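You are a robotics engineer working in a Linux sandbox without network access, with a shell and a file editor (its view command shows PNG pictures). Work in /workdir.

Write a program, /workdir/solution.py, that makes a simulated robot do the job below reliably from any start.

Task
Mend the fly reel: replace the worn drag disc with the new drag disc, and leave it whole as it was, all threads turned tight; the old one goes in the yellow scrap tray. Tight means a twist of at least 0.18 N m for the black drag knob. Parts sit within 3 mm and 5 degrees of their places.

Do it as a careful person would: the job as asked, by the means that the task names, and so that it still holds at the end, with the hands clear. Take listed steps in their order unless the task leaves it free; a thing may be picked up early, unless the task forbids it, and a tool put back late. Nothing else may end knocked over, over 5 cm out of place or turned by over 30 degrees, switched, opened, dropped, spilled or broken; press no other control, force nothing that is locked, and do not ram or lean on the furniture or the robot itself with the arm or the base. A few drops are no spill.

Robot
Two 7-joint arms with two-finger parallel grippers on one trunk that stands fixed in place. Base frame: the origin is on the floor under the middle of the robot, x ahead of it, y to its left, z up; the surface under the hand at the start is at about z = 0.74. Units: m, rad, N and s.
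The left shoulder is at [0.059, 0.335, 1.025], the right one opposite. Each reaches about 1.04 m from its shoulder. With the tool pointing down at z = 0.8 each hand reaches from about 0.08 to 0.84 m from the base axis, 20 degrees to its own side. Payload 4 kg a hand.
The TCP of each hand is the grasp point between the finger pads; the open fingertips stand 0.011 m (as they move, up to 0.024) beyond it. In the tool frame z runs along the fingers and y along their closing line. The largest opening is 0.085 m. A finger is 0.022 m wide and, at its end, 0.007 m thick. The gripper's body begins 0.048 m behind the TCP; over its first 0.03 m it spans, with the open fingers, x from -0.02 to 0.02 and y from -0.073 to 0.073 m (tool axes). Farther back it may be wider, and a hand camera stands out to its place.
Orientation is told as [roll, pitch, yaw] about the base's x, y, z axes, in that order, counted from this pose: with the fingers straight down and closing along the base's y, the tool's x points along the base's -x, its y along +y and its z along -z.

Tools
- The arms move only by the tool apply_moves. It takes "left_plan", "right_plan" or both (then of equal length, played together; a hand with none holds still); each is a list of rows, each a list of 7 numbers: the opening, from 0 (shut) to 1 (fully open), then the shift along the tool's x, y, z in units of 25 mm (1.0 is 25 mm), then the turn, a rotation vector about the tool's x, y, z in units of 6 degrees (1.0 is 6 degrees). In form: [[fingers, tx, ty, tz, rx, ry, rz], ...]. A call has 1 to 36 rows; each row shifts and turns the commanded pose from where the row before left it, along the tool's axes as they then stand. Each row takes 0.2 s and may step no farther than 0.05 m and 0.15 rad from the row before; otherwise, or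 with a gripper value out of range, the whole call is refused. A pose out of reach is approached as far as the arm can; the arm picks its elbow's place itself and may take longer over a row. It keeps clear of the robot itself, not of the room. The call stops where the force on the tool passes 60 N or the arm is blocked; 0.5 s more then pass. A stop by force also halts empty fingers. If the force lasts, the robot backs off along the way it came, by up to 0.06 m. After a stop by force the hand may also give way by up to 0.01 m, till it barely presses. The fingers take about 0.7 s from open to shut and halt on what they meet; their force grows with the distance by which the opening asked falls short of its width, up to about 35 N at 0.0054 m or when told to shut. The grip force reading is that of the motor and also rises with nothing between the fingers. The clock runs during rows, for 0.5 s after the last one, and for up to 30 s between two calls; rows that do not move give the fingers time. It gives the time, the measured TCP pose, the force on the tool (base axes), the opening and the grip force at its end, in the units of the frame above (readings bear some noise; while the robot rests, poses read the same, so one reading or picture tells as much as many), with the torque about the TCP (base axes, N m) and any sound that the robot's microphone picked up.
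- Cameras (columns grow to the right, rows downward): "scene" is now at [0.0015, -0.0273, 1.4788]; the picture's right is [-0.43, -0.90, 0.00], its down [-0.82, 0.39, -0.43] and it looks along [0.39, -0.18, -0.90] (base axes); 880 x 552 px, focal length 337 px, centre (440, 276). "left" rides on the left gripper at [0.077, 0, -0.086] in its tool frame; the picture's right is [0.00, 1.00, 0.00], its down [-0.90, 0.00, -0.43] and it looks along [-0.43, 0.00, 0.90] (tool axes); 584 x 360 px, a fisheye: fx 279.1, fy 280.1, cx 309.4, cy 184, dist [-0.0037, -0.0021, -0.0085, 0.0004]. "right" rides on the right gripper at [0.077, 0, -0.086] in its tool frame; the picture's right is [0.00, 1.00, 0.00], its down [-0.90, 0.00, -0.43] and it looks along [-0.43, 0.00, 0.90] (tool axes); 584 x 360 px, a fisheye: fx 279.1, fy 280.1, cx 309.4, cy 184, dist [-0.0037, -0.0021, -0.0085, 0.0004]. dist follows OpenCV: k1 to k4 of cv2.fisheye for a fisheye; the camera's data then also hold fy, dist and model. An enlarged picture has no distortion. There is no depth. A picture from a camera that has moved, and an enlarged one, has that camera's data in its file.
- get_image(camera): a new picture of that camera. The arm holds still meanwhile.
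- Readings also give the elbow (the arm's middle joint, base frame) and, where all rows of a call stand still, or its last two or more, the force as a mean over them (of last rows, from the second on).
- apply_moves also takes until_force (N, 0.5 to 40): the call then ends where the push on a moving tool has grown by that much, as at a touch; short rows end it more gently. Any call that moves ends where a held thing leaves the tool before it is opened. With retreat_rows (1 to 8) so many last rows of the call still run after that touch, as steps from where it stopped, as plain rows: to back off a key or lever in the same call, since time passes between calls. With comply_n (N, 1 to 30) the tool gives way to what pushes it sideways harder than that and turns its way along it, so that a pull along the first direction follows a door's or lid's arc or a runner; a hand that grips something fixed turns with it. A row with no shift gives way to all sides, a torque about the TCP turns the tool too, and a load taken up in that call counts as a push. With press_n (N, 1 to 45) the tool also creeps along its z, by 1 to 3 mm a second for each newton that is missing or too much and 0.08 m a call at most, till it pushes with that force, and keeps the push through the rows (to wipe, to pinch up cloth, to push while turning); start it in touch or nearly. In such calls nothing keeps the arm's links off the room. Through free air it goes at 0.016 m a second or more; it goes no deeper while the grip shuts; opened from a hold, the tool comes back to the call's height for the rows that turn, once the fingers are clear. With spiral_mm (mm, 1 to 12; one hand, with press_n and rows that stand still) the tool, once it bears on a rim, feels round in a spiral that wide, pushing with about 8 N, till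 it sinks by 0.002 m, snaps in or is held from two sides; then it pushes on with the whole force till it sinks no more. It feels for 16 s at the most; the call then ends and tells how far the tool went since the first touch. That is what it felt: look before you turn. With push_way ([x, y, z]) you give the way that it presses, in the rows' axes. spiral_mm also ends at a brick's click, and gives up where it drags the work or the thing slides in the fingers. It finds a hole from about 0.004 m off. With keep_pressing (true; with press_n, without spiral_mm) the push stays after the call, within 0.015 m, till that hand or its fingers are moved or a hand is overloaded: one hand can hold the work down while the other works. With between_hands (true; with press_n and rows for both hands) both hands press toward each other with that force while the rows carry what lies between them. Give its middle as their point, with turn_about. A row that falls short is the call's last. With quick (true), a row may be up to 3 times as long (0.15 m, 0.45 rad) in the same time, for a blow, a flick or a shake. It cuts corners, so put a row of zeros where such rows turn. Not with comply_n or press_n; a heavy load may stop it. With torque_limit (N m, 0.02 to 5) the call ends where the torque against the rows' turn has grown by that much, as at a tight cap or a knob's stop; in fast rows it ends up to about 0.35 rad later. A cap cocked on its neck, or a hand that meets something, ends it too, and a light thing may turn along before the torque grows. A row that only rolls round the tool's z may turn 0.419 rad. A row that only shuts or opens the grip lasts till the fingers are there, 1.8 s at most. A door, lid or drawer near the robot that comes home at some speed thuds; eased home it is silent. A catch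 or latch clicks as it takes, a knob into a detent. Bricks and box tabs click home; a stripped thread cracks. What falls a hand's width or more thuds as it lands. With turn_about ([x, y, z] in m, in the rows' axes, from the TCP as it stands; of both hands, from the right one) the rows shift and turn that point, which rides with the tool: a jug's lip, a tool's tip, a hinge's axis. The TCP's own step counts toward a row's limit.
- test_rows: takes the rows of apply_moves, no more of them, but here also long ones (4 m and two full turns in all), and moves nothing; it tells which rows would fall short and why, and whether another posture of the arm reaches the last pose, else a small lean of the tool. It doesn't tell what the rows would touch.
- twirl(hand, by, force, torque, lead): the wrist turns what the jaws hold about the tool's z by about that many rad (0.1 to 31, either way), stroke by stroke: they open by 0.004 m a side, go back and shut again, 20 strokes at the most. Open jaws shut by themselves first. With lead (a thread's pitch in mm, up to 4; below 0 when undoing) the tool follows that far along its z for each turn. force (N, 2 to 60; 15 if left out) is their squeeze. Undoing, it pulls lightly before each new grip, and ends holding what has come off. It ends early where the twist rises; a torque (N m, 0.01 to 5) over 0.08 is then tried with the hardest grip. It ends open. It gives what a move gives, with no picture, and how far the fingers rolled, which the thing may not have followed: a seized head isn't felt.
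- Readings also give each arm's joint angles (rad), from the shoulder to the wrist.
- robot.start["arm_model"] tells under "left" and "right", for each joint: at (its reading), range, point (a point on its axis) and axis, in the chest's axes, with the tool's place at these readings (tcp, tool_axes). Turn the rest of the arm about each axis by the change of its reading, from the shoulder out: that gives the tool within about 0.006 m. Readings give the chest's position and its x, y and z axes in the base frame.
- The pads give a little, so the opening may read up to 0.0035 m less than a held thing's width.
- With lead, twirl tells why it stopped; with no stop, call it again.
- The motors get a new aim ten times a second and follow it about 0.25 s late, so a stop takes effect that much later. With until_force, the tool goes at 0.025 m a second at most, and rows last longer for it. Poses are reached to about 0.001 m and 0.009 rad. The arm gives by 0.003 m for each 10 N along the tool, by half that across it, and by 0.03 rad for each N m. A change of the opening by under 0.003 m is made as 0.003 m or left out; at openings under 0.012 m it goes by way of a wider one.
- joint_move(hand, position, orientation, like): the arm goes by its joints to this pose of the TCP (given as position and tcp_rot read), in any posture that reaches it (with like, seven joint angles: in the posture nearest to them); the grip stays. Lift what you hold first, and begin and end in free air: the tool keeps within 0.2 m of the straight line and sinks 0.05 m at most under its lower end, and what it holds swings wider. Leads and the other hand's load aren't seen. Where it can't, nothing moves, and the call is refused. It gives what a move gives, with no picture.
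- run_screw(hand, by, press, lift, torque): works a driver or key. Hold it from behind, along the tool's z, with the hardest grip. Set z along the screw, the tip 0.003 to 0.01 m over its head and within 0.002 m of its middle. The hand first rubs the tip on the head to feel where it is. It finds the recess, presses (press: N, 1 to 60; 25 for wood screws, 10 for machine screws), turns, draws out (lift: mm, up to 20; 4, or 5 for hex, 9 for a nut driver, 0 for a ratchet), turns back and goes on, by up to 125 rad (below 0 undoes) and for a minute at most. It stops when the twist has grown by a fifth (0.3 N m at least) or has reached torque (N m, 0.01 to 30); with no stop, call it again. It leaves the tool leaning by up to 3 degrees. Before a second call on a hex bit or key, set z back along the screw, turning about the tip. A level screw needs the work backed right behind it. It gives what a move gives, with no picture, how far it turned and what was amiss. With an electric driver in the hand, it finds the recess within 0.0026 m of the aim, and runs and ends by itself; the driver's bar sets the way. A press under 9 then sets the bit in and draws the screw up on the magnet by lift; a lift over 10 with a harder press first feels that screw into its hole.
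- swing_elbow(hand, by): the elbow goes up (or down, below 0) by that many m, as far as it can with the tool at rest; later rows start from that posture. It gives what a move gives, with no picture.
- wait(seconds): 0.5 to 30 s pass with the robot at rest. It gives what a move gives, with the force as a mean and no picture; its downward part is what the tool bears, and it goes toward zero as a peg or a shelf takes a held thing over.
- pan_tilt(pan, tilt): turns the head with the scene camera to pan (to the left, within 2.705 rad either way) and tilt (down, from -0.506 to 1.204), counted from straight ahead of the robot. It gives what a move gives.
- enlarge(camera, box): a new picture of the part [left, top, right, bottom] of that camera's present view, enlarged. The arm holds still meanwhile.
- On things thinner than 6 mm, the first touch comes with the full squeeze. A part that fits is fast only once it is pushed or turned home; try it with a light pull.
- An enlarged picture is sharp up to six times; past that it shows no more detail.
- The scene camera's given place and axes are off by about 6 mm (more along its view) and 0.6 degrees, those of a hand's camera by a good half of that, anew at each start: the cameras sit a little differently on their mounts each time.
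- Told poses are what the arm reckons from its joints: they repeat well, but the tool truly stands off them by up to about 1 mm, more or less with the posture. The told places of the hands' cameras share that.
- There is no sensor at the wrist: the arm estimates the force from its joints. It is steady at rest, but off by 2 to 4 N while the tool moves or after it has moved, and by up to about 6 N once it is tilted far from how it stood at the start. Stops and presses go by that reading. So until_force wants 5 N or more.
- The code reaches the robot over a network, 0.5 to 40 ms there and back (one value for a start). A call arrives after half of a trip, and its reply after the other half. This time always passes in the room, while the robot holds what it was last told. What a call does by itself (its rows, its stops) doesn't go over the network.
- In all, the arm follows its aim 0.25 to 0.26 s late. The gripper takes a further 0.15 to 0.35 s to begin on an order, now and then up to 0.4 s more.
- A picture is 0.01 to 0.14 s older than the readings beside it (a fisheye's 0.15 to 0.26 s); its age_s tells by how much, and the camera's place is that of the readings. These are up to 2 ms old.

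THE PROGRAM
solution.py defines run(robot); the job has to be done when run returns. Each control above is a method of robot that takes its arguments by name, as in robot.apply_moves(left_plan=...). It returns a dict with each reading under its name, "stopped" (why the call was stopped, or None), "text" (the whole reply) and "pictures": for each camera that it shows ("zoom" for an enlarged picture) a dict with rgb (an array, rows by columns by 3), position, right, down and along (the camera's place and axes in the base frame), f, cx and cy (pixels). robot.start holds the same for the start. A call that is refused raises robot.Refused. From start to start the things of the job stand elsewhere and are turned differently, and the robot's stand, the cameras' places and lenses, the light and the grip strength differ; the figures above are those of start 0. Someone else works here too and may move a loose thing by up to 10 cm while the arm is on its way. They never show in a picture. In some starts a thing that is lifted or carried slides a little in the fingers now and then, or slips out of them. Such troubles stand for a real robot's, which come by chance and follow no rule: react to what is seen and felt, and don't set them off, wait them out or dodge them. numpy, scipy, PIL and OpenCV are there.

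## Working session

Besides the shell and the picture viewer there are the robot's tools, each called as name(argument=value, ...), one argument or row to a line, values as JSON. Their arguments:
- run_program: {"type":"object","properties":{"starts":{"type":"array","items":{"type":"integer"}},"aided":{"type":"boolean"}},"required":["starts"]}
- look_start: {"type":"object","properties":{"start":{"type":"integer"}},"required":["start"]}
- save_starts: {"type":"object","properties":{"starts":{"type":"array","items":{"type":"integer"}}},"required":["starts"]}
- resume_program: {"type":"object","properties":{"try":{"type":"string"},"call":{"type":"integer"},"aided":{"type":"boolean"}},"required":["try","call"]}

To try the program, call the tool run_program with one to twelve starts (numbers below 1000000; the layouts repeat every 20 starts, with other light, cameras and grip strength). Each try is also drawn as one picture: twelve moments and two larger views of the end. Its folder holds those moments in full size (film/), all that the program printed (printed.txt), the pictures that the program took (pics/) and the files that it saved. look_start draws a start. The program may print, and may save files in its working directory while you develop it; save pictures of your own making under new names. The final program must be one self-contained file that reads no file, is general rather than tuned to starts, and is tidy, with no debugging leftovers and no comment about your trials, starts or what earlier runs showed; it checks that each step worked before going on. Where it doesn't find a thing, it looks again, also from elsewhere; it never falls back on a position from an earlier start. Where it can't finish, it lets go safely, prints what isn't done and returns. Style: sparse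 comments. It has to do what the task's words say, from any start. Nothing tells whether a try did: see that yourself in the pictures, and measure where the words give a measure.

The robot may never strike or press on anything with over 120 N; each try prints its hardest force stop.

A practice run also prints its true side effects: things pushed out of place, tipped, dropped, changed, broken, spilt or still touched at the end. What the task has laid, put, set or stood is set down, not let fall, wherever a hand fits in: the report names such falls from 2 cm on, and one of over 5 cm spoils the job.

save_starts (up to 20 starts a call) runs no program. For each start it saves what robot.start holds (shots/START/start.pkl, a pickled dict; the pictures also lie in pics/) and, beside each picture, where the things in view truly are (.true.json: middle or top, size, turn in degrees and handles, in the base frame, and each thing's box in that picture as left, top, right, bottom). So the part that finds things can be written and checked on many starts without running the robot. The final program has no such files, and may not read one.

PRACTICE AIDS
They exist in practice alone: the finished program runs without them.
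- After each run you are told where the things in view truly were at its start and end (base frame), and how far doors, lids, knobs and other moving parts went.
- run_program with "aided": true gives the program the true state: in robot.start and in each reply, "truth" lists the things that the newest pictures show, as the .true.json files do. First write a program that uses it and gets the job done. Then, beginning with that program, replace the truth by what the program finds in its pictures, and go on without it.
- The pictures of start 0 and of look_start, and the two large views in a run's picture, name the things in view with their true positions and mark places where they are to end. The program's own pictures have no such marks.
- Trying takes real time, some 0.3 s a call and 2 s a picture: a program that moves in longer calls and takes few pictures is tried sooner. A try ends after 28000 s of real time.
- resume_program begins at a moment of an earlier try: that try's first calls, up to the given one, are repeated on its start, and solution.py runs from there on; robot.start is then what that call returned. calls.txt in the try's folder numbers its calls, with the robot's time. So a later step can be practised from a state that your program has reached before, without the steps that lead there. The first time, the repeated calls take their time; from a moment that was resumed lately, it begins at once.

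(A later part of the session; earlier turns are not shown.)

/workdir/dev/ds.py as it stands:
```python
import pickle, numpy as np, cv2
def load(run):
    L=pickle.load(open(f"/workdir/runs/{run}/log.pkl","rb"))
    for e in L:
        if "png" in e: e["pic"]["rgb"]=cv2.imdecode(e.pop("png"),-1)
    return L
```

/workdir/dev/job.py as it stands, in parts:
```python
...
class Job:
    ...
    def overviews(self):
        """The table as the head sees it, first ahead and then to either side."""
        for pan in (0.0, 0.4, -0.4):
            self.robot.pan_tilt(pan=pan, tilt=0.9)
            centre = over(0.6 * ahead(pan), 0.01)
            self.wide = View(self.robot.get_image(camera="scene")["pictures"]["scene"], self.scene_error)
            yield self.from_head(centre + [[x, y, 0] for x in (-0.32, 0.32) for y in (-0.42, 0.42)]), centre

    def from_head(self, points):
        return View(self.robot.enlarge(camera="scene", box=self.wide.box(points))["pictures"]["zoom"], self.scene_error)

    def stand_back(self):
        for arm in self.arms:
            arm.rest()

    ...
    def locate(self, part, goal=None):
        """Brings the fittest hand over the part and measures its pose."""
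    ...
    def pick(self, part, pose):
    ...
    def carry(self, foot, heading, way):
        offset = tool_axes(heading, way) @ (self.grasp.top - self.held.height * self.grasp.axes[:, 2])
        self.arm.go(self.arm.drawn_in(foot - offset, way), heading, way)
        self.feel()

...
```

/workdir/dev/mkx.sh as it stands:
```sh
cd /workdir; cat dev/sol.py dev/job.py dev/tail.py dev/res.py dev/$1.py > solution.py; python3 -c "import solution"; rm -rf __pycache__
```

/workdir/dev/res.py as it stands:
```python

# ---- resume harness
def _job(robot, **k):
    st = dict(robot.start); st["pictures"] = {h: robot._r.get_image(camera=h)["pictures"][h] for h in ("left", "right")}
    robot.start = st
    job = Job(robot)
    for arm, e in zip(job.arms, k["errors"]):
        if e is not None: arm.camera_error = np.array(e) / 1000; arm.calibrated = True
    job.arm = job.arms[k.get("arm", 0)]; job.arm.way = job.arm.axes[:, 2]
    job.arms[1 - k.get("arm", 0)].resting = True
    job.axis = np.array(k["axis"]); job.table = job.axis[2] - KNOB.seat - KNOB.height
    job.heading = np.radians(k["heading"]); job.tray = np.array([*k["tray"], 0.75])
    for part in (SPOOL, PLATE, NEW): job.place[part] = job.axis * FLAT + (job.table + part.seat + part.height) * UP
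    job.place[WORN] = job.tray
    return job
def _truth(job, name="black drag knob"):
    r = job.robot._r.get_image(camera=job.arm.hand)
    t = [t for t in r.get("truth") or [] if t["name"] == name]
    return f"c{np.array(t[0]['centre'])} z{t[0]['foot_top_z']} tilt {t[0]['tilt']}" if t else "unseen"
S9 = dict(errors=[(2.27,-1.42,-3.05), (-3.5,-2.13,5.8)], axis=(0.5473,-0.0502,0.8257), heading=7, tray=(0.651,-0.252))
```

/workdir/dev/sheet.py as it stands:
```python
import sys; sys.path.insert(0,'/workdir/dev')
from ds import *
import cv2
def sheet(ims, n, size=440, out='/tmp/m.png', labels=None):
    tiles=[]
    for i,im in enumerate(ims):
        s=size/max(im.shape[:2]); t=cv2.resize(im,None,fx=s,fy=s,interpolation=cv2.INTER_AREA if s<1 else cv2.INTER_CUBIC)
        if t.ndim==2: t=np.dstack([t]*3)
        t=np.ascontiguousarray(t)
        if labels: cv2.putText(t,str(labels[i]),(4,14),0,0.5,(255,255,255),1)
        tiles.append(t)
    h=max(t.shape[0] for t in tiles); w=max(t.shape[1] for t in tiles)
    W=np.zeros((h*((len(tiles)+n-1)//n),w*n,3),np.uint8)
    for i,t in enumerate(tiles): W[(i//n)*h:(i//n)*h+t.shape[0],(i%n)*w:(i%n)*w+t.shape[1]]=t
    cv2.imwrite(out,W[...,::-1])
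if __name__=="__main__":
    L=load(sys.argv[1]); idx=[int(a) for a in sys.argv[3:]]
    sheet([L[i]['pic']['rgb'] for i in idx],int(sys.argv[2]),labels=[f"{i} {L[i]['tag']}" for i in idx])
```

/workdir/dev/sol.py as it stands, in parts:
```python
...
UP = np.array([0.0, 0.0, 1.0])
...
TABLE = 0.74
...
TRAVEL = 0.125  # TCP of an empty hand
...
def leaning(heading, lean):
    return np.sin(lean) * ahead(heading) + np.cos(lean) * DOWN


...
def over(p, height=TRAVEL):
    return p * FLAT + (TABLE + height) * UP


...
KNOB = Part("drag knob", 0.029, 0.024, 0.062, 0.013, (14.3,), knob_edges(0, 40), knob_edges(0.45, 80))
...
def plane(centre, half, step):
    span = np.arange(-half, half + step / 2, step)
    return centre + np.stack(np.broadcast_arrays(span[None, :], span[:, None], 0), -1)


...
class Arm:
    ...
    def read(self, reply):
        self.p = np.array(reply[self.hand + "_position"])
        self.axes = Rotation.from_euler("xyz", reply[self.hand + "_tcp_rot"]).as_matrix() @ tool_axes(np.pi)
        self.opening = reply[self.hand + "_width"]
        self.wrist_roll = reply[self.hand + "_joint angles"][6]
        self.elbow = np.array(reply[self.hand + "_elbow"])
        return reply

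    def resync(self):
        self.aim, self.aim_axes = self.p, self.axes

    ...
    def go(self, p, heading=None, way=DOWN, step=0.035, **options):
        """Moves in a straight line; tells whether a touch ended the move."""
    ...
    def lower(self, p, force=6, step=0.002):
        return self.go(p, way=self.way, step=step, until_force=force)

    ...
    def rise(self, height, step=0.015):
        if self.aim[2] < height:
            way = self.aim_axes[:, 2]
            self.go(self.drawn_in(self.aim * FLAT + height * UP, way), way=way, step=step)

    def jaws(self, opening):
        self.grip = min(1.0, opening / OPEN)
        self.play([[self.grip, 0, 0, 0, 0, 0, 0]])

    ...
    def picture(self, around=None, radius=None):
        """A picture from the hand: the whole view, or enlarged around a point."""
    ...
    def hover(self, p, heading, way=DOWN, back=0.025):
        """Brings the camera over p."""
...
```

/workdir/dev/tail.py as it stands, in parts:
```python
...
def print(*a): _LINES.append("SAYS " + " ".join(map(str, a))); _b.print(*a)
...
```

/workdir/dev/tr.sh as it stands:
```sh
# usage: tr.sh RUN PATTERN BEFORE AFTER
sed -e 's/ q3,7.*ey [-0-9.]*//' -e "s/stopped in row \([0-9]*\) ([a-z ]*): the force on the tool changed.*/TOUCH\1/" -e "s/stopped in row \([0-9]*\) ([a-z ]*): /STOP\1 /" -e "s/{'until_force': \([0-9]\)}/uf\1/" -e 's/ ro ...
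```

```bash
cd /workdir && cat > dev/x1.py <<'EOF'
def _run(robot):
    job = _job(robot, **S9); arm = job.arm; arm.grip = 0.0
    base = np.array([0.5491, -0.0513, 0.8530])
    h0 = arm.heading
    about = [-0.0011, 0, 0.037]
    F = lambda: robot.last["left_wrist_force"]
    for off in [(0,0),(1.5,0),(-4,0),(0,2.5)]:
        arm.go(base + [*np.array(off)/1000, 0.004], h0); arm.go(base + [*np.array(off)/1000, 0], h0)
        arm.lower(arm.aim - 0.012 * UP)
        print("off", off, "touch", arm.p, _truth(job))
        r = arm.read(robot.apply_moves(left_plan=[[0,0,0,0,0,0,0]]*2 + [[0,0,0,0,0,0,1.4]]*11, press_n=6, turn_about=about, torque_limit=0.15))
        arm.resync()
        print("  turned", arm.p, np.degrees(arm.heading-h0), F(), r["left_moment"], r["stopped"], r.get("sound"), _truth(job))
        z = arm.p[2]
        arm.read(robot.wait(seconds=0.5)); print("   wait", (arm.p[2]-z)*1e3, F())
        for k in range(5):
            arm.read(robot.apply_moves(left_plan=[[0,0,0,-0.04,0,0,0]])); print("   up", k+1, round((arm.p[2]-z)*1e3,1), F(), robot.last.get("sound"), robot.last["stopped"], _truth(job))
        arm.resync()
        if arm.p[2] - z < 0.004:
            arm.read(robot.apply_moves(left_plan=[[0,0,0,0.04*3.5,0,0,0]]))
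            r = arm.read(robot.apply_moves(left_plan=[[0,0,0,-0.001,0,0,-1.4]]*20, turn_about=about))
            arm.resync(); z = arm.p[2]
            t = arm.go(arm.aim + 0.008 * UP, step=0.001, until_force=8)
            print("  undone", t, (arm.p[2]-z)*1e3, F(), robot.last.get("sound"), _truth(job))
            if t: break
EOF
sh dev/mkx.sh x1
```

```text
(no output)
```

resume_program(
  try="015_start9",
  call=227,
  aided=true,
)

```text
start 9: the program ran to its end; ended at 585 s after 86 calls; force stops 0; side effects: reel knob is still touched; picture: runs/017_start9/film.png
truly, at the start (base frame, m): fly reel frame middle [0.561, -0.05, 0.774], turned -83.0 degrees; new drag disc middle [0.576, 0.134, 0.761], turned -90.0 degrees; gold reel spool middle [0.548, -0.052, 0.794], turned -83.0 degrees; black drag knob middle [0.548, -0.052, 0.814], turned -83.0 degrees; worn tray top [0.651, -0.252, 0.744], turned -107.0 degrees; reel parts board middle [0.611, 0.189, 0.751], turned -90.0 degrees; yellow scrap tray middle [0.651, -0.252, 0.751], turned -107.0 degrees; fly reel leaflet middle [0.848, 0.036, 0.873], turned -86.0 degrees; orange club t-shirt middle [0.689, -0.536, 0.779], its own corners (two of the hem, then the upper outer ends) [[0.593, -0.551, 0.746], [0.682, -0.569, 0.746], [0.762, -0.599, 0.745], [0.653, -0.454, 0.745]], the middle of its top edge [0.788, -0.499, 0.755], 21% lying open; shirt basket middle [0.69, -0.54, 0.772], turned -90.0 degrees
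truly, at the end (base frame, m): fly reel frame middle [0.561, -0.049, 0.774], turned -83.0 degrees; new drag disc middle [0.548, -0.051, 0.781], turned -90.0 degrees; brass pressure plate middle [0.548, -0.051, 0.79], turned -83.0 degrees; gold reel spool middle [0.548, -0.051, 0.794], turned -83.0 degrees; black drag knob middle [0.547, -0.051, 0.825], turned -111.0 degrees; worn drag disc middle [0.642, -0.254, 0.748], turned -83.0 degrees; worn tray top [0.651, -0.252, 0.744], turned -107.0 degrees; yellow scrap tray middle [0.651, -0.252, 0.751], turned -107.0 degrees; reel parts board middle [0.611, 0.189, 0.751], turned -90.0 degrees; fly reel leaflet middle [0.848, 0.036, 0.873], turned -86.0 degrees; orange club t-shirt middle [0.689, -0.536, 0.779], its own corners (two of the hem, then the upper outer ends) [[0.593, -0.551, 0.746], [0.682, -0.569, 0.746], [0.762, -0.599, 0.745], [0.653, -0.454, 0.745]], the middle of its top edge [0.788, -0.499, 0.755], 21% lying open; shirt basket middle [0.69, -0.54, 0.772], turned -90.0 degrees
t 0
  undone False 7.199999999999984 [1.2, 1.1, -0.1] None c[ 0.548 -0.051  0.827] z[0.815, 0.839] tilt 0
off (1.5, 0) touch [ 0.5511 -0.0508  0.8463] c[ 0.55  -0.052  0.821] z[0.809, 0.833] tilt 0
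  turned [ 0.5486 -0.0543  0.8462] -92.31411811487943 [-0.7, 2.2, 5.6] [-0.4, 0.18, 0.21] None None c[ 0.549 -0.055  0.821] z[0.809, 0.833] tilt 1
   wait 0.0 [-0.6, 2.0, 5.3]
   up 1 0.0 [-0.4, 1.7, 4.3] None None c[ 0.549 -0.055  0.821] z[0.809, 0.833] tilt 1
   up 2 0.0 [0.1, 1.7, 2.8] None None c[ 0.549 -0.054  0.821] z[0.809, 0.833] tilt 1
   up 3 0.0 [1.3, 1.4, 1.2] None None c[ 0.549 -0.054  0.821] z[0.809, 0.833] tilt 1
   up 4 -0.2 [0.5, 0.9, 1.0] None None c[ 0.548 -0.052  0.82 ] z[0.808, 0.832] tilt 0
   up 5 -0.2 [-1.1, 1.7, -0.3] None None c[ 0.548 -0.052  0.82 ] z[0.808, 0.832] tilt 0
  undone False 8.199999999999985 [1.3, 2.2, 0.1] None c[ 0.55  -0.053  0.828] z[0.816, 0.84] tilt 0
off (-4, 0) touch [ 0.5452 -0.0515  0.8447] c[ 0.544 -0.053  0.821] z[0.808, 0.833] tilt 1
  turned [ 0.5453 -0.0531  0.8448] -91.97034343780092 [0.1, 2.6, 6.4] [0.03, 0.27, 0.16] None None c[ 0.545 -0.052  0.821] z[0.809, 0.833] tilt 0
   wait 0.0 [0.3, 2.4, 6.2]
   up 1 0.0 [1.1, 2.6, 4.3] None None c[ 0.545 -0.053  0.821] z[0.809, 0.833] tilt 0
   up 2 0.0 [1.8, 2.0, 2.9] None None c[ 0.545 -0.053  0.821] z[0.809, 0.833] tilt 0
   up 3 0.0 [2.6, 1.7, 2.0] None None c[ 0.544 -0.053  0.821] z[0.809, 0.833] tilt 0
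   up 4 -0.3 [0.6, 1.7, 1.2] None None c[ 0.544 -0.053  0.821] z[0.809, 0.833] tilt 0
   up 5 0.8 [0.3, 2.2, -0.5] None None c[ 0.544 -0.053  0.822] z[0.809, 0.834] tilt 0
  undone False 5.800000000000027 [1.2, 0.6, -1.1] None c[ 0.544 -0.053  0.826] z[0.814, 0.838] tilt 0
off (0, 2.5) touch [ 0.5493 -0.0478  0.8446] c[ 0.547 -0.049  0.821] z[0.808, 0.833] tilt 1
  turned [ 0.5479 -0.0521  0.8441] -92.43028532701253 [0.6, -0.9, 3.8] [-0.26, 0.33, 0.1] None None c[ 0.547 -0.051  0.819] z[0.807, 0.832] tilt 0
   wait 0.0 [0.5, -0.7, 4.2]
   up 1 0.0 [1.9, -1.3, 4.0] None None c[ 0.547 -0.051  0.819] z[0.807, 0.832] tilt 0
   up 2 0.0 [2.2, -2.0, 2.5] None None c[ 0.547 -0.051  0.819] z[0.807, 0.832] tilt 0
   up 3 0.0 [3.8, -3.2, -0.9] None None c[ 0.547 -0.051  0.819] z[0.807, 0.832] tilt 0
   up 4 0.0 [3.8, -3.4, -1.5] None None c[ 0.547 -0.051  0.819] z[0.807, 0.832] tilt 0
   up 5 0.0 [4.3, -3.8, -3.5] None None c[ 0.547 -0.051  0.819] z[0.807, 0.832] tilt 0
  undone False 5.199999999999982 [0.7, 1.7, 0.8] None c[ 0.547 -0.051  0.825] z[0.813, 0.837] tilt 0
```

```bash
cd /workdir && cat > dev/x1.py <<'EOF'
def _run(robot):
    job = _job(robot, **S9); arm = job.arm; arm.grip = 0.0
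    base = np.array([0.5491, -0.0513, 0.8530])
    h0 = arm.heading
    F = lambda: robot.last["left_wrist_force"]
    for off in [(0,0),(1.5,0),(-2,0),(0,2.5),(0,-2),(2,2),(0,0),(-1,1)]:
        arm.go(base + [*np.array(off)/1000, 0.004], h0); arm.go(base + [*np.array(off)/1000, 0], h0)
        arm.lower(arm.aim - 0.012 * UP)
        print("off", off, arm.p, _truth(job)); t = robot.last["clock"]
        r = arm.read(robot.apply_moves(left_plan=[[0,0,0,0,0,0,0]], press_n=6, spiral_mm=3))
        arm.resync()
        print("  ", round(r["clock"]-t), arm.p, F(), r["stopped"], {k: v for k, v in r.items() if "feel" in k or "spir" in k or "touch" in k}, _truth(job))
        arm.go(arm.aim + 0.012 * UP, step=0.002)
    print(r["text"])
EOF
sh dev/mkx.sh x1
```

```text
(no output)
```

resume_program(
  try="015_start9",
  call=227,
  aided=true,
)

```text
start 9: the program ran to its end; ended at 645 s after 58 calls; force stops 0; side effects: reel knob is still touched; picture: runs/018_start9/film.png
truly, at the start (base frame, m): fly reel frame middle [0.561, -0.05, 0.774], turned -83.0 degrees; new drag disc middle [0.576, 0.134, 0.761], turned -90.0 degrees; gold reel spool middle [0.548, -0.052, 0.794], turned -83.0 degrees; black drag knob middle [0.548, -0.052, 0.814], turned -83.0 degrees; worn tray top [0.651, -0.252, 0.744], turned -107.0 degrees; reel parts board middle [0.611, 0.189, 0.751], turned -90.0 degrees; yellow scrap tray middle [0.651, -0.252, 0.751], turned -107.0 degrees; fly reel leaflet middle [0.848, 0.036, 0.873], turned -86.0 degrees; orange club t-shirt middle [0.689, -0.536, 0.779], its own corners (two of the hem, then the upper outer ends) [[0.593, -0.551, 0.746], [0.682, -0.569, 0.746], [0.762, -0.599, 0.745], [0.653, -0.454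, 0.745]], the middle of its top edge [0.788, -0.499, 0.755], 21% lying open; shirt basket middle [0.69, -0.54, 0.772], turned -90.0 degrees
truly, at the end (base frame, m): fly reel frame middle [0.559, -0.051, 0.774], turned -82.0 degrees; new drag disc middle [0.545, -0.053, 0.781], turned -89.0 degrees; brass pressure plate middle [0.545, -0.053, 0.79], turned -82.0 degrees; gold reel spool middle [0.545, -0.053, 0.794], turned -82.0 degrees; black drag knob middle [0.545, -0.053, 0.832], turned -26.0 degrees; worn drag disc middle [0.642, -0.254, 0.748], turned -83.0 degrees; worn tray top [0.651, -0.252, 0.744], turned -107.0 degrees; yellow scrap tray middle [0.651, -0.252, 0.751], turned -107.0 degrees; reel parts board middle [0.611, 0.189, 0.751], turned -90.0 degrees; fly reel leaflet middle [0.848, 0.036, 0.873], turned -86.0 degrees; orange club t-shirt middle [0.689, -0.536, 0.779], its own corners (two of the hem, then the upper outer ends) [[0.593, -0.551, 0.746], [0.682, -0.569, 0.746], [0.762, -0.599, 0.745], [0.653, -0.454, 0.745]], the middle of its top edge [0.788, -0.499, 0.755], 21% lying open; shirt basket middle [0.69, -0.54, 0.772], turned -90.0 degrees
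nded pose is now the measured one {'the left tool went since the first touch': [-0.0046, -0.0025, -0.0002]} c[ 0.545 -0.052  0.82 ] z[0.808, 0.832] tilt 0
off (0, -2) [ 0.5492 -0.0535  0.8477] c[ 0.55  -0.054  0.821] z[0.808, 0.833] tilt 1
   17 [ 0.5449 -0.0518  0.847 ] [-0.2, -0.4, 7.1] None {'the left tool went since the first touch': [-0.0045, 0.0016, -0.0006]} c[ 0.545 -0.053  0.82 ] z[0.808, 0.832] tilt 0
off (2, 2) [ 0.5518 -0.0485  0.8481] c[ 0.552 -0.049  0.821] z[0.809, 0.833] tilt 1
   6 [ 0.5538 -0.0432  0.8411] [0.6, 1.9, 1.8] stopped in row 1 (left hand): it sank and bears again, or is held from two sides; the commanded pose is now the measured one {'the left tool went since the first touch': [0.0023, 0.0052, -0.007]} c[ 0.554 -0.044  0.814] z[0.802, 0.826] tilt 0
off (0, 0) [ 0.5497 -0.0517  0.848 ] c[ 0.55  -0.053  0.821] z[0.809, 0.833] tilt 0
   17 [ 0.5456 -0.0518  0.8475] [2.0, 0.8, 5.6] None {'the left tool went since the first touch': [-0.0041, -0.0001, -0.0006]} c[ 0.545 -0.053  0.82 ] z[0.808, 0.832] tilt 0
off (-1, 1) [ 0.5479 -0.0504  0.8485] c[ 0.547 -0.051  0.821] z[0.809, 0.833] tilt 0
   6 [ 0.545  -0.0519  0.8482] [2.4, 3.2, 1.3] stopped in row 1 (left hand): it sank and bears again, or is held from two sides; the commanded pose is now the measured one {'the left tool went since the first touch': [-0.0028, -0.0017, -0.0001]} c[ 0.545 -0.053  0.82 ] z[0.808, 0.832] tilt 0
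clock: 642.6
left_position: [0.545, -0.0519, 0.8482]
left_tcp_rot: [0.003, -0.004, -3.002]
left_wrist_force: [2.4, 3.2, 1.3]
left_mean force: [0.34, 0.78, 6.18]
left_moment: [-0.35, 0.4, 0.08]
left_width: 0.0288
left_grip_force: 36.2
left_joint angles: [0.714, 0.901, 0.112, 1.091, -0.101, 1.155, -0.742]
left_elbow: [0.3131, 0.118, 1.2849]
right_position: [0.3496, -0.3794, 0.9998]
right_tcp_rot: [0.002, 0.002, 3.138]
right_wrist_force: [-1.7, 0.6, -0.7]
right_mean force: [-1.49, 0.1, -0.43]
right_moment: [-0.08, -0.34, 0.09]
right_width: 0.054
right_grip_force: 0.0
right_joint angles: [-0.419, 0.031, -0.253, 1.99, 0.01, 1.119, 0.157]
right_elbow: [0.068, -0.34, 1.4451]
left joints allow a turn about the tool's z of: [4.363, -2.618]
the left tool went since the first touch: [-0.0028, -0.0017, -0.0001]
chest position: [-0.0001, -0.0001, 1.0248]
chest axes: [[1.0, 0.0, 0.0], [0.0, 1.0, 0.0], [0.0, 0.0, 1.0]]
head pan, tilt: [-0.002, 0.899]
stopped in row 1 (left hand): it sank and bears again, or is held from two sides; the commanded pose is now the measured one
```

```bash
cd /workdir && cat runs/018_start9/printed.txt | cut -c1-330 | head -30
```

```text
off (0, 0) [ 0.5483 -0.0509  0.8454] c[ 0.548 -0.052  0.82 ] z[0.808, 0.832] tilt 0
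   17 [ 0.5484 -0.0509  0.845 ] [0.3, 2.9, 5.5] None {'the left tool went since the first touch': [0.0001, 0.0001, -0.0004]} c[ 0.548 -0.052  0.82 ] z[0.808, 0.832] tilt 0
off (1.5, 0) [ 0.549  -0.0506  0.8458] c[ 0.548 -0.052  0.82 ] z[0.808, 0.832] tilt 0
   17 [ 0.5489 -0.0503  0.8456] [3.5, -1.8, 5.1] None {'the left tool went since the first touch': [-0.0001, 0.0003, -0.0003]} c[ 0.548 -0.052  0.82 ] z[0.808, 0.832] tilt 0
off (-2, 0) [ 0.5471 -0.0492  0.8464] c[ 0.546 -0.05   0.821] z[0.809, 0.833] tilt 1
   17 [ 0.5467 -0.0508  0.8457] [-0.6, 1.3, 8.6] None {'the left tool went since the first touch': [-0.0006, -0.0015, -0.0006]} c[ 0.546 -0.052  0.82 ] z[0.808, 0.832] tilt 0
off (0, 2.5) [ 0.5492 -0.0484  0.8468] c[ 0.549 -0.049  0.821] z[0.809, 0.833] tilt 0
   5 [ 0.5449 -0.051   0.8465] [2.0, 2.2, 0.3] stopped in row 1 (left hand): it sank and bears again, or is held from two sides; the commanded pose is now the measured one {'the left tool went since the first touch': [-0.0046, -0.0025, -0.0002]} c[ 0.545 -0.052  0.82 ] z[0.808, 0.832] tilt 0
off (0, -2) [ 0.5492 -0.0535  0.8477] c[ 0.55  -0.054  0.821] z[0.808, 0.833] tilt 1
   17 [ 0.5449 -0.0518  0.847 ] [-0.2, -0.4, 7.1] None {'the left tool went since the first touch': [-0.0045, 0.0016, -0.0006]} c[ 0.545 -0.053  0.82 ] z[0.808, 0.832] tilt 0
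off (2, 2) [ 0.5518 -0.0485  0.8481] c[ 0.552 -0.049  0.821] z[0.809, 0.833] tilt 1
   6 [ 0.5538 -0.0432  0.8411] [0.6, 1.9, 1.8] stopped in row 1 (left hand): it sank and bears again, or is held from two sides; the commanded pose is now the measured one {'the left tool went since the first touch': [0.0023, 0.0052, -0.007]} c[ 0.554 -0.044  0.814] z[0.802, 0.826] tilt 0
off (0, 0) [ 0.5497 -0.0517  0.848 ] c[ 0.55  -0.053  0.821] z[0.809, 0.833] tilt 0
   17 [ 0.5456 -0.0518  0.8475] [2.0, 0.8, 5.6] None {'the left tool went since the first touch': [-0.0041, -0.0001, -0.0006]} c[ 0.545 -0.053  0.82 ] z[0.808, 0.832] tilt 0
off (-1, 1) [ 0.5479 -0.0504  0.8485] c[ 0.547 -0.051  0.821] z[0.809, 0.833] tilt 0
   6 [ 0.545  -0.0519  0.8482] [2.4, 3.2, 1.3] stopped in row 1 (left hand): it sank and bears again, or is held from two sides; the commanded pose is now the measured one {'the left tool went since the first touch': [-0.0028, -0.0017, -0.0001]} c[ 0.545 -0.053  0.82 ] z[0.808, 0.832] tilt 0
clock: 642.6
left_position: [0.545, -0.0519, 0.8482]
left_tcp_rot: [0.003, -0.004, -3.002]
left_wrist_force: [2.4, 3.2, 1.3]
left_mean force: [0.34, 0.78, 6.18]
left_moment: [-0.35, 0.4, 0.08]
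left_width: 0.0288
left_grip_force: 36.2
left_joint angles: [0.714, 0.901, 0.112, 1.091, -0.101, 1.155, -0.742]
left_elbow: [0.3131, 0.118, 1.2849]
right_position: [0.3496, -0.3794, 0.9998]
right_tcp_rot: [0.002, 0.002, 3.138]
right_wrist_force: [-1.7, 0.6, -0.7]
right_mean force: [-1.49, 0.1, -0.43]
```

```bash
cd /workdir && for d in runs/015* runs/014*; do echo -n "$d: "; grep -o "tighten>twirl>twirl.*fingers rolled': [-0-9.]*" $d/trace.txt | sed 's/.*: //' | tr '\n' ' '; echo -n " | "; grep -o "unscrew>twirl>twirl.*fingers rolled': [-0-9.]*" $d/trace.txt | sed 's/.*: //' | tr '\n' ' '; echo; done; W=260 sh dev/tr.sh 017_start9 "SAYS" 0 0 | head -10
```

```text
runs/015_start0: 13.003 13.003 11.798  | -12.758 -13.003 -12.741 
runs/015_start1: 13.003 13.003 11.606  | -13.003 -13.003 -13.003 
runs/015_start2: 13.003 13.003 12.078  | -13.003 -13.003 -12.392 
runs/015_start20: 13.003 13.003 11.798  | -13.003 -13.003 -12.741 
runs/015_start21: 13.003 13.003 11.973  | -11.694 -13.003 -13.003 -2.269 
runs/015_start23: 13.003 13.003 11.781  | -12.758 -13.003 -12.741 
runs/015_start27: 13.003 13.003 12.06  | -13.003 -13.003 -12.043 
runs/015_start4: 13.003 13.003 12.217  | -12.758 -12.741 -12.741 
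runs/015_start5: 13.003 13.003 11.903  | -11.886 -13.003 -13.003 
runs/015_start6: 13.003 13.003 12.008  | -13.003 -13.003 -12.392 
runs/015_start8: 13.003 13.003 12.147  | -12.392 -13.003 -13.003 
runs/015_start9:  | -13.003 -13.003 -13.003 
runs/014_start3: 13.003 13.003 11.798  | -12.758 -13.003 -12.741 
runs/014_start7: 13.003 13.003 12.06  | -11.886 -13.003 -13.003 
SAYS off (0, 0) touch [ 0.5483 -0.0509 0.8454] c[ 0.548 -0.052 0.82 ] z[0.808, 0.832] tilt 0
--
SAYS turned [ 0.5481 -0.0513 0.845 ] -92.19909683628937 [-2.8, 6.9, 7.0] [-0.43, 0.54, 0.01] None None c[ 0.548 -0.052 0.819] z[0.807, 0.831] tilt 0
SAYS wait 0.0 [-2.7, 6.8, 7.1]
--
SAYS up 1 0.0 [-0.6, 5.0, 2.6] None None c[ 0.548 -0.052 0.819] z[0.807, 0.831] tilt 0
--
SAYS up 2 0.0 [-0.8, 5.1, 2.8] None None c[ 0.548 -0.052 0.819] z[0.807, 0.831] tilt 0
--
SAYS up 3 0.0 [-0.3, 4.8, 1.4] None None c[ 0.548 -0.052 0.819] z[0.807, 0.831] tilt 0
```

```bash
cd /workdir && grep -l "not in the fingers\|left the tool\|leaves the tool\|slipped" runs/01[0-5]*/trace.txt; for r in runs/01[45]*; do W=250 sh dev/tr.sh $(basename $r) "SAYS Trying again: .*(left the|finger|slip|held thing)" 2 0 | head -8; done | cut -c1-250 | head -40
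cat > dev/x1.py <<'EOF'
def _run(robot):
    job = _job(robot, **S9); arm = job.arm
    job.place[KNOB] = np.array([0.419, -0.0682, 0.7645])
    for h, lean in [(0.05, 0), (0.05, 0), (0.08, 0), (0.05, 0.05), (0.08, 0.05), (0.05, 0.1), (0.08, 0.1), (0.05, 0.2), (0.08, 0.2)]:
        pose = job.locate(KNOB); job.pick(KNOB, pose)
        job.carry(over(np.array([0.419, -0.068, 0]), h), job.heading, leaning(job.heading, lean))
        arm.jaws(0.034); job.held = None
        robot.wait(seconds=2)
        t = _truth(job); print(h, lean, t)
        if "tilt 0" not in t: break
        arm.rise(TABLE + TRAVEL)
EOF
sh dev/mkx.sh x1
```

```text
runs/015_start1/trace.txt
328.4 pick>jaws l p[0.5265 0.0314 0.818 ] w0.008 F[-1.0, -0.9, 5.9] 
330.4 pick>jaws l p[0.5263 0.0315 0.818 ] w0.0529 F[0.0, -0.2, 0.2] 
SAYS Trying again: the fingers missed the pressure plate
--
340.9 pick>jaws l p[0.5276 0.0311 0.82 ] w0.008 F[0.2, 0.6, 7.4] 
342.8 pick>jaws l p[0.5274 0.0311 0.82 ] w0.0532 F[0.2, -0.2, -0.9] 
SAYS Trying again: the fingers missed the pressure plate
--
443.2 pick>jaws l p[0.4299 0.0674 0.7653] w0.0367 F[-1.0, -0.6, 1.6] 
444.5 lift>rise l p[0.4296 0.0675 0.8159] w0.0 F[-0.5, 0.7, -0.7] STOP4 the held thing left the tool; the commanded pose is now the measured one 
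SAYS Trying again: STOP4 the held thing left the tool; the commanded pose is now the measured one
--
479.6 pick>jaws l p[ 0.3816 -0.021 0.7661] w0.0599 F[-1.0, 0.3, 2.5] 
480.9 lift>rise l p[ 0.3811 -0.021 0.8235] w0.0324 F[-1.0, -0.4, -1.2] STOP5 the held thing left the tool; the commanded pose is now the measured one 
SAYS Trying again: STOP5 the held thing left the tool; the commanded pose is now the measured one
450.3 pick l p[0.3536 0.1419 0.7963] w0.076 F[0.4, 0.9, 0.1] 
452.0 pick>lower l uf8 p[0.3544 0.1418 0.7791] w0.076 F[0.4, 1.8, 0.7] TOUCH6
SAYS Trying again: a finger met something beside the spool
482.8 pick>jaws r p[0.3613 0.0027 0.7659] w0.0 F[2.1, 1.0, 2.7] 
484.5 pick>jaws r p[0.3613 0.0027 0.7659] w0.0764 F[2.4, 1.1, 2.5] 
SAYS Trying again: the fingers missed the spool
449.4 pick>jaws l p[0.4475 0.0196 0.7641] w0.0 F[-1.2, -3.3, -1.5] 
450.7 pick>jaws l p[0.4475 0.0196 0.7641] w0.0529 F[-1.2, -3.2, -1.5] 
SAYS Trying again: the fingers missed the pressure plate
604.7 tighten>pick>jaws r p[ 0.6454 -0.2666 0.8089] w0.0 F[-1.2, -0.1, 0.2] 
606.2 tighten>pick>jaws r p[ 0.6454 -0.2665 0.8089] w0.0446 F[-1.3, 0.0, 0.3] 
SAYS Trying again: the fingers missed the drag knob
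--
615.6 tighten>pick>jaws r p[ 0.6446 -0.267 0.8079] w0.0 F[-1.6, -0.5, 1.9] 
616.9 tighten>pick>jaws r p[ 0.6446 -0.267 0.8078] w0.0443 F[-1.6, -0.5, 1.6] 
SAYS Trying again: the fingers missed the drag knob
--
```

resume_program(
  try="015_start9",
  call=214,
  aided=true,
)

```text
start 9: the program ran to its end; ended at 500 s after 13 calls; force stops 0; side effects: none; picture: runs/019_start9/film.png
truly, at the start (base frame, m): fly reel frame middle [0.561, -0.05, 0.774], turned -83.0 degrees; new drag disc middle [0.576, 0.134, 0.761], turned -90.0 degrees; gold reel spool middle [0.548, -0.052, 0.794], turned -83.0 degrees; black drag knob middle [0.548, -0.052, 0.814], turned -83.0 degrees; worn tray top [0.651, -0.252, 0.744], turned -107.0 degrees; reel parts board middle [0.611, 0.189, 0.751], turned -90.0 degrees; yellow scrap tray middle [0.651, -0.252, 0.751], turned -107.0 degrees; fly reel leaflet middle [0.848, 0.036, 0.873], turned -86.0 degrees; orange club t-shirt middle [0.689, -0.536, 0.779], its own corners (two of the hem, then the upper outer ends) [[0.593, -0.551, 0.746], [0.682, -0.569, 0.746], [0.762, -0.599, 0.745], [0.653, -0.454, 0.745]], the middle of its top edge [0.788, -0.499, 0.755], 21% lying open; shirt basket middle [0.69, -0.54, 0.772], turned -90.0 degrees
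truly, at the end (base frame, m): 
0.05 0 unseen
```

View /workdir/runs/019_start9/film.png

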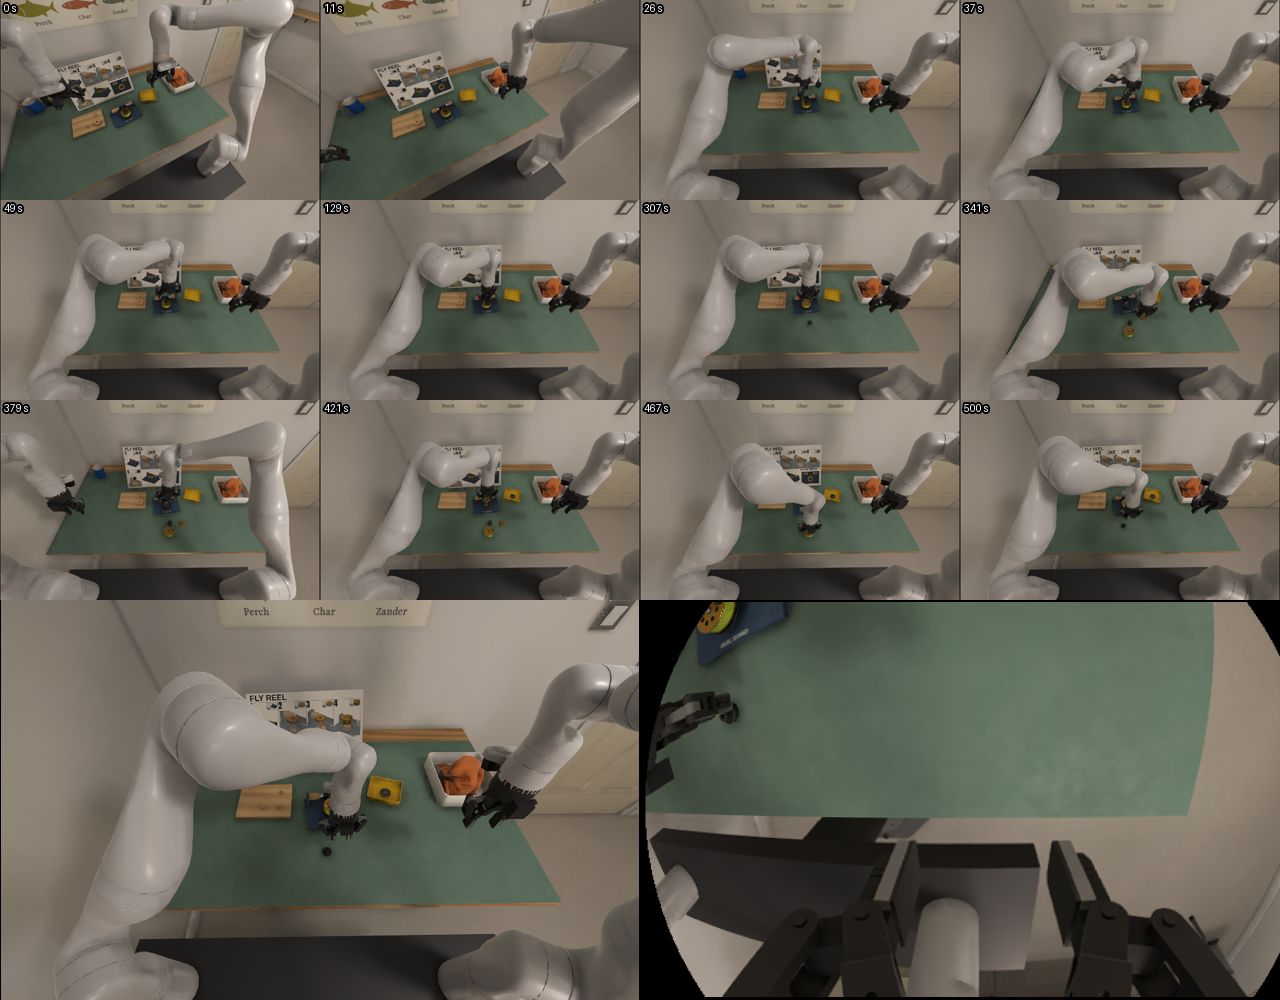

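```bash
cd /workdir && W=250 sh dev/tr.sh 019_start9 "." 0 0; W=200 sh dev/tr.sh 015_start1 "^3[23][0-9]\.|^34[0-9]|^35[0-9]" 1 1 | head -40
```

```text
487.4 _run>locate>hover l p[ 0.3941 -0.0715 0.8649] w0.072 F[0.4, 1.7, 0.7] 
@0 fit drag knob n1 score 0.72 top [ 0.4191 -0.0682 0.7642] d [ 0.1 0. -0.3] tilt 0.0 spin 75 err [0.1 1.8 0.2] tilt 0
490.4 _run>pick>jaws l p[ 0.3943 -0.0715 0.8649] w0.0454 F[2.5, 1.6, 0.4] 
491.4 _run>pick l p[ 0.4198 -0.0681 0.8 ] w0.0454 F[1.5, 1.8, 0.3] 
492.9 _run>pick>lower l uf8 p[ 0.4195 -0.0682 0.7764] w0.0454 F[0.6, 1.5, 1.2] 
494.7 _run>pick>jaws l p[ 0.4195 -0.0684 0.7768] w0.0292 F[0.7, 1.2, 1.8] 
495.7 _run>carry l p[ 0.4189 -0.0686 0.8259] w0.0292 F[0.7, 1.3, -0.9] 
497.1 _run>jaws l p[ 0.4192 -0.0688 0.826 ] w0.0335 F[0.3, -0.2, -0.8] 
SAYS 0.05 0 unseen
318.6 park>set_down>carry l p[ 0.3826 -0.0217 0.7797] w0.0599 F[-0.4, 0.6, -0.1] 
321.1 park>set_down>lower l uf5 p[ 0.3824 -0.0213 0.7666] w0.0599 F[-1.1, 0.6, 1.8] TOUCH10
322.2 park>set_down>release>jaws l p[ 0.3824 -0.0213 0.7666] w0.072 F[-1.0, 0.4, 1.7] 
323.3 park>set_down>release l p[ 0.3819 -0.0213 0.7967] w0.072 F[-0.7, 0.5, -0.2] 
324.3 locate>hover>rise l p[ 0.3824 -0.0223 0.8404] w0.072 F[-1.2, 0.5, -0.3] 
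325.0 locate>hover l p[ 0.3607 -0.0328 0.8653] w0.072 F[-0.7, 0.0, -1.3] 
@23 fit spool n1 score 0.77 top [ 0.3817 -0.0214 0.7647] d [-1.1 0.2 -1.1] tilt 0.0 spin 27 err [-1.3 -0.4 -0.3] tilt 0
328.4 locate>hover l p[0.5337 0.0411 0.8651] w0.072 F[-0.9, -0.2, -0.2] 
@24 fit pressure plate n1 score 0.61 top [0.5558 0.0543 0.7949] d [0.2 0.6 1.3] tilt 0.0 spin 0 err [-1.2 0.3 0.9] tilt 0
330.9 pick>jaws l p[0.5335 0.0412 0.865 ] w0.0533 F[-0.8, 0.4, -0.4] 
331.8 pick l p[0.5558 0.0536 0.83 ] w0.0533 F[-2.2, 0.8, 0.7] 
333.1 pick>lower l uf8 p[0.5565 0.0536 0.8117] w0.0533 F[-0.7, -1.6, -0.5] 
334.9 pick>jaws l p[0.5561 0.0538 0.8116] w0.0367 F[-0.1, 0.7, 0.2] 
336.2 lift>rise l p[0.556 0.0533 0.8449] w0.0367 F[-1.0, 0.3, -1.6] 
337.2 park>free_spot>overviews pan_tilt r {'pan': 0.0, 'tilt': 0.9} p[ 0.3501 -0.3803 0.9994] w0.0851 F[1.4, 0.1, -0.8] 
@25@26338.7 park>carry l p[0.4301 0.0669 0.8444] w0.0367 F[0.0, 0.2, -0.1] 
@27 fit pressure plate n5 score 0.78 top [0.4305 0.0667 0.8275] d [ 0.6 -0.7 -0.1] tilt 0.2 spin -0 err [-0.5 -0.3 1.5] tilt 0
341.1 park>set_down>carry l p[0.4307 0.0681 0.7782] w0.0367 F[-1.5, 0.9, 0.8] 
343.6 park>set_down>lower l uf5 p[0.4308 0.0679 0.7659] w0.0367 F[-2.4, -0.4, 0.3] TOUCH10
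344.9 park>set_down>release>jaws l p[0.4308 0.0679 0.7659] w0.0488 F[-2.2, -0.6, 0.3] 
345.8 park>set_down>release l p[0.4303 0.068 0.7959] w0.0488 F[-0.5, 0.1, -0.1] 
347.5 locate>hover>rise l p[0.4306 0.0667 0.8388] w0.0488 F[-0.3, 0.2, -0.2] 
348.5 locate>hover l p[0.4079 0.0564 0.8645] w0.0488 F[-0.3, 1.0, 0.3] 
@28 fit pressure plate n1 score 0.73 top [0.43 0.0679 0.7483] d [-0.6 -0.1 -0.8] tilt 0.0 spin 0 err [-1. -0.1 0.3] tilt 0
350.7 locate>take_arm>rest>rise l p[0.4083 0.0556 0.8793] w0.0488 F[-1.0, 0.3, -0.2] 
354.1 locate>take_arm>rest l p[0.3515 0.3792 0.9995] w0.0488 F[-2.0, -0.7, 0.1] 
357.5 locate>hover r p[0.5324 0.0426 0.8657] w0.0851 F[1.3, -0.3, -0.4] 
@29 fit worn disc n1 score 0.63 top [0.5584 0.0538 0.786 ] d [2.8 0.2 0.3] tilt 0.0 spin 0 err [ 1.4 -0.2 -0. ] tilt 0
```

```bash
cd /workdir && cat > dev/x1.py <<'EOF'
def _run(robot):
    job = _job(robot, **S9); arm = job.arm
    job.place[KNOB] = np.array([0.419, -0.0682, 0.7645])
    for h, lean in [(0.05, 0), (0.08, 0), (0.05, 0.05), (0.08, 0.05), (0.05, 0.1), (0.08, 0.1), (0.05, 0.2), (0.08, 0.2), (0.05, 0.3), (0.05, 0.4)]:
        pose = job.locate(KNOB); job.pick(KNOB, pose)
        job.carry(over(np.array([0.419, -0.068, 0]), h), job.heading, leaning(job.heading, lean))
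        arm.jaws(0.034); job.held = None
        arm.jaws(0.07); arm.hover(job.place[KNOB], job.heading)
        robot.wait(seconds=1)
        t = _truth(job); print(h, lean, t)
        if "tilt 0" not in t: break
EOF
sh dev/mkx.sh x1
```

```text
(no output)
```

resume_program(
  try="015_start9",
  call=214,
  aided=true,
)

```text
start 9: the program ran to its end; ended at 514 s after 29 calls; force stops 0; side effects: none; picture: runs/020_start9/film.png
truly, at the start (base frame, m): fly reel frame middle [0.561, -0.05, 0.774], turned -83.0 degrees; new drag disc middle [0.576, 0.134, 0.761], turned -90.0 degrees; gold reel spool middle [0.548, -0.052, 0.794], turned -83.0 degrees; black drag knob middle [0.548, -0.052, 0.814], turned -83.0 degrees; worn tray top [0.651, -0.252, 0.744], turned -107.0 degrees; reel parts board middle [0.611, 0.189, 0.751], turned -90.0 degrees; yellow scrap tray middle [0.651, -0.252, 0.751], turned -107.0 degrees; fly reel leaflet middle [0.848, 0.036, 0.873], turned -86.0 degrees; orange club t-shirt middle [0.689, -0.536, 0.779], its own corners (two of the hem, then the upper outer ends) [[0.593, -0.551, 0.746], [0.682, -0.569, 0.746], [0.762, -0.599, 0.745], [0.653, -0.454, 0.745]], the middle of its top edge [0.788, -0.499, 0.755], 21% lying open; shirt basket middle [0.69, -0.54, 0.772], turned -90.0 degrees
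truly, at the end (base frame, m): fly reel frame middle [0.561, -0.05, 0.774], turned -83.0 degrees; brass pressure plate middle [0.548, -0.052, 0.79], turned -83.0 degrees; gold reel spool middle [0.548, -0.052, 0.794], turned -82.0 degrees; black drag knob middle [0.426, -0.081, 0.753], turned -19.0 degrees; worn drag disc middle [0.642, -0.254, 0.748], turned -83.0 degrees; worn tray top [0.651, -0.252, 0.744], turned -107.0 degrees; yellow scrap tray middle [0.651, -0.252, 0.751], turned -107.0 degrees; reel parts board middle [0.611, 0.189, 0.751], turned -90.0 degrees; orange club t-shirt middle [0.689, -0.536, 0.779], its own corners (two of the hem, then the upper outer ends) [[0.593, -0.551, 0.746], [0.682, -0.569, 0.746], [0.762, -0.599, 0.745], [0.653, -0.454, 0.745]], the middle of its top edge [0.788, -0.499, 0.755], 21% lying open; shirt basket middle [0.69, -0.54, 0.772], turned -90.0 degrees
0.05 0 c[ 0.419 -0.069  0.752] z[0.74, 0.764] tilt 0
0.08 0 c[ 0.426 -0.081  0.753] z[0.729, 0.776] tilt 61
```

```bash
cd /workdir && tail -3 runs/020_start9/calls.txt; cat > dev/x1.py <<'EOF'
def _run(robot):
    job = _job(robot, **S9); arm = job.arm
    p = np.array([0.426, -0.081, 0.753])
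    for h in (0, 1.5, -1.5, -2.8):
        arm.hover(p, h); arm.picture(p, 0.035)
    arm.picture()
    arm.hover(p, 0, back=0.077); arm.picture(p, 0.035)
    job.stand_back()
    view, centre = next(job.overviews())
    job.from_head(plane(p, 0.06, 0.12).reshape(-1, 3))
EOF
sh dev/mkx.sh x1
```

```text
241 512.5 s apply_moves
242 514.0 s wait
243 514.1 s get_image
```

resume_program(
  try="020_start9",
  call=243,
  aided=true,
)

```text
start 9: the program ran to its end; ended at 542 s after 24 calls; force stops 0; side effects: none; picture: runs/021_start9/film.png
truly, at the start (base frame, m): fly reel frame middle [0.561, -0.05, 0.774], turned -83.0 degrees; new drag disc middle [0.576, 0.134, 0.761], turned -90.0 degrees; gold reel spool middle [0.548, -0.052, 0.794], turned -83.0 degrees; black drag knob middle [0.548, -0.052, 0.814], turned -83.0 degrees; worn tray top [0.651, -0.252, 0.744], turned -107.0 degrees; reel parts board middle [0.611, 0.189, 0.751], turned -90.0 degrees; yellow scrap tray middle [0.651, -0.252, 0.751], turned -107.0 degrees; fly reel leaflet middle [0.848, 0.036, 0.873], turned -86.0 degrees; orange club t-shirt middle [0.689, -0.536, 0.779], its own corners (two of the hem, then the upper outer ends) [[0.593, -0.551, 0.746], [0.682, -0.569, 0.746], [0.762, -0.599, 0.745], [0.653, -0.454, 0.745]], the middle of its top edge [0.788, -0.499, 0.755], 21% lying open; shirt basket middle [0.69, -0.54, 0.772], turned -90.0 degrees
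truly, at the end (base frame, m): fly reel frame middle [0.561, -0.05, 0.774], turned -83.0 degrees; gold reel spool middle [0.548, -0.052, 0.794], turned -82.0 degrees; black drag knob middle [0.42, -0.07, 0.752], turned -30.0 degrees; worn drag disc middle [0.642, -0.254, 0.748], turned -83.0 degrees; worn tray top [0.651, -0.252, 0.744], turned -107.0 degrees; reel parts board middle [0.611, 0.189, 0.751], turned -90.0 degrees; yellow scrap tray middle [0.651, -0.252, 0.751], turned -107.0 degrees; orange club t-shirt middle [0.689, -0.536, 0.779], its own corners (two of the hem, then the upper outer ends) [[0.593, -0.551, 0.746], [0.682, -0.569, 0.746], [0.762, -0.599, 0.745], [0.653, -0.454, 0.745]], the middle of its top edge [0.788, -0.499, 0.755], 21% lying open; shirt basket middle [0.69, -0.54, 0.772], turned -90.0 degrees
```

```bash
cd /workdir && python3 dev/sheet.py 021_start9 3 0 1 2 3 4 5 6 7 8
```

```text
(no output)
```

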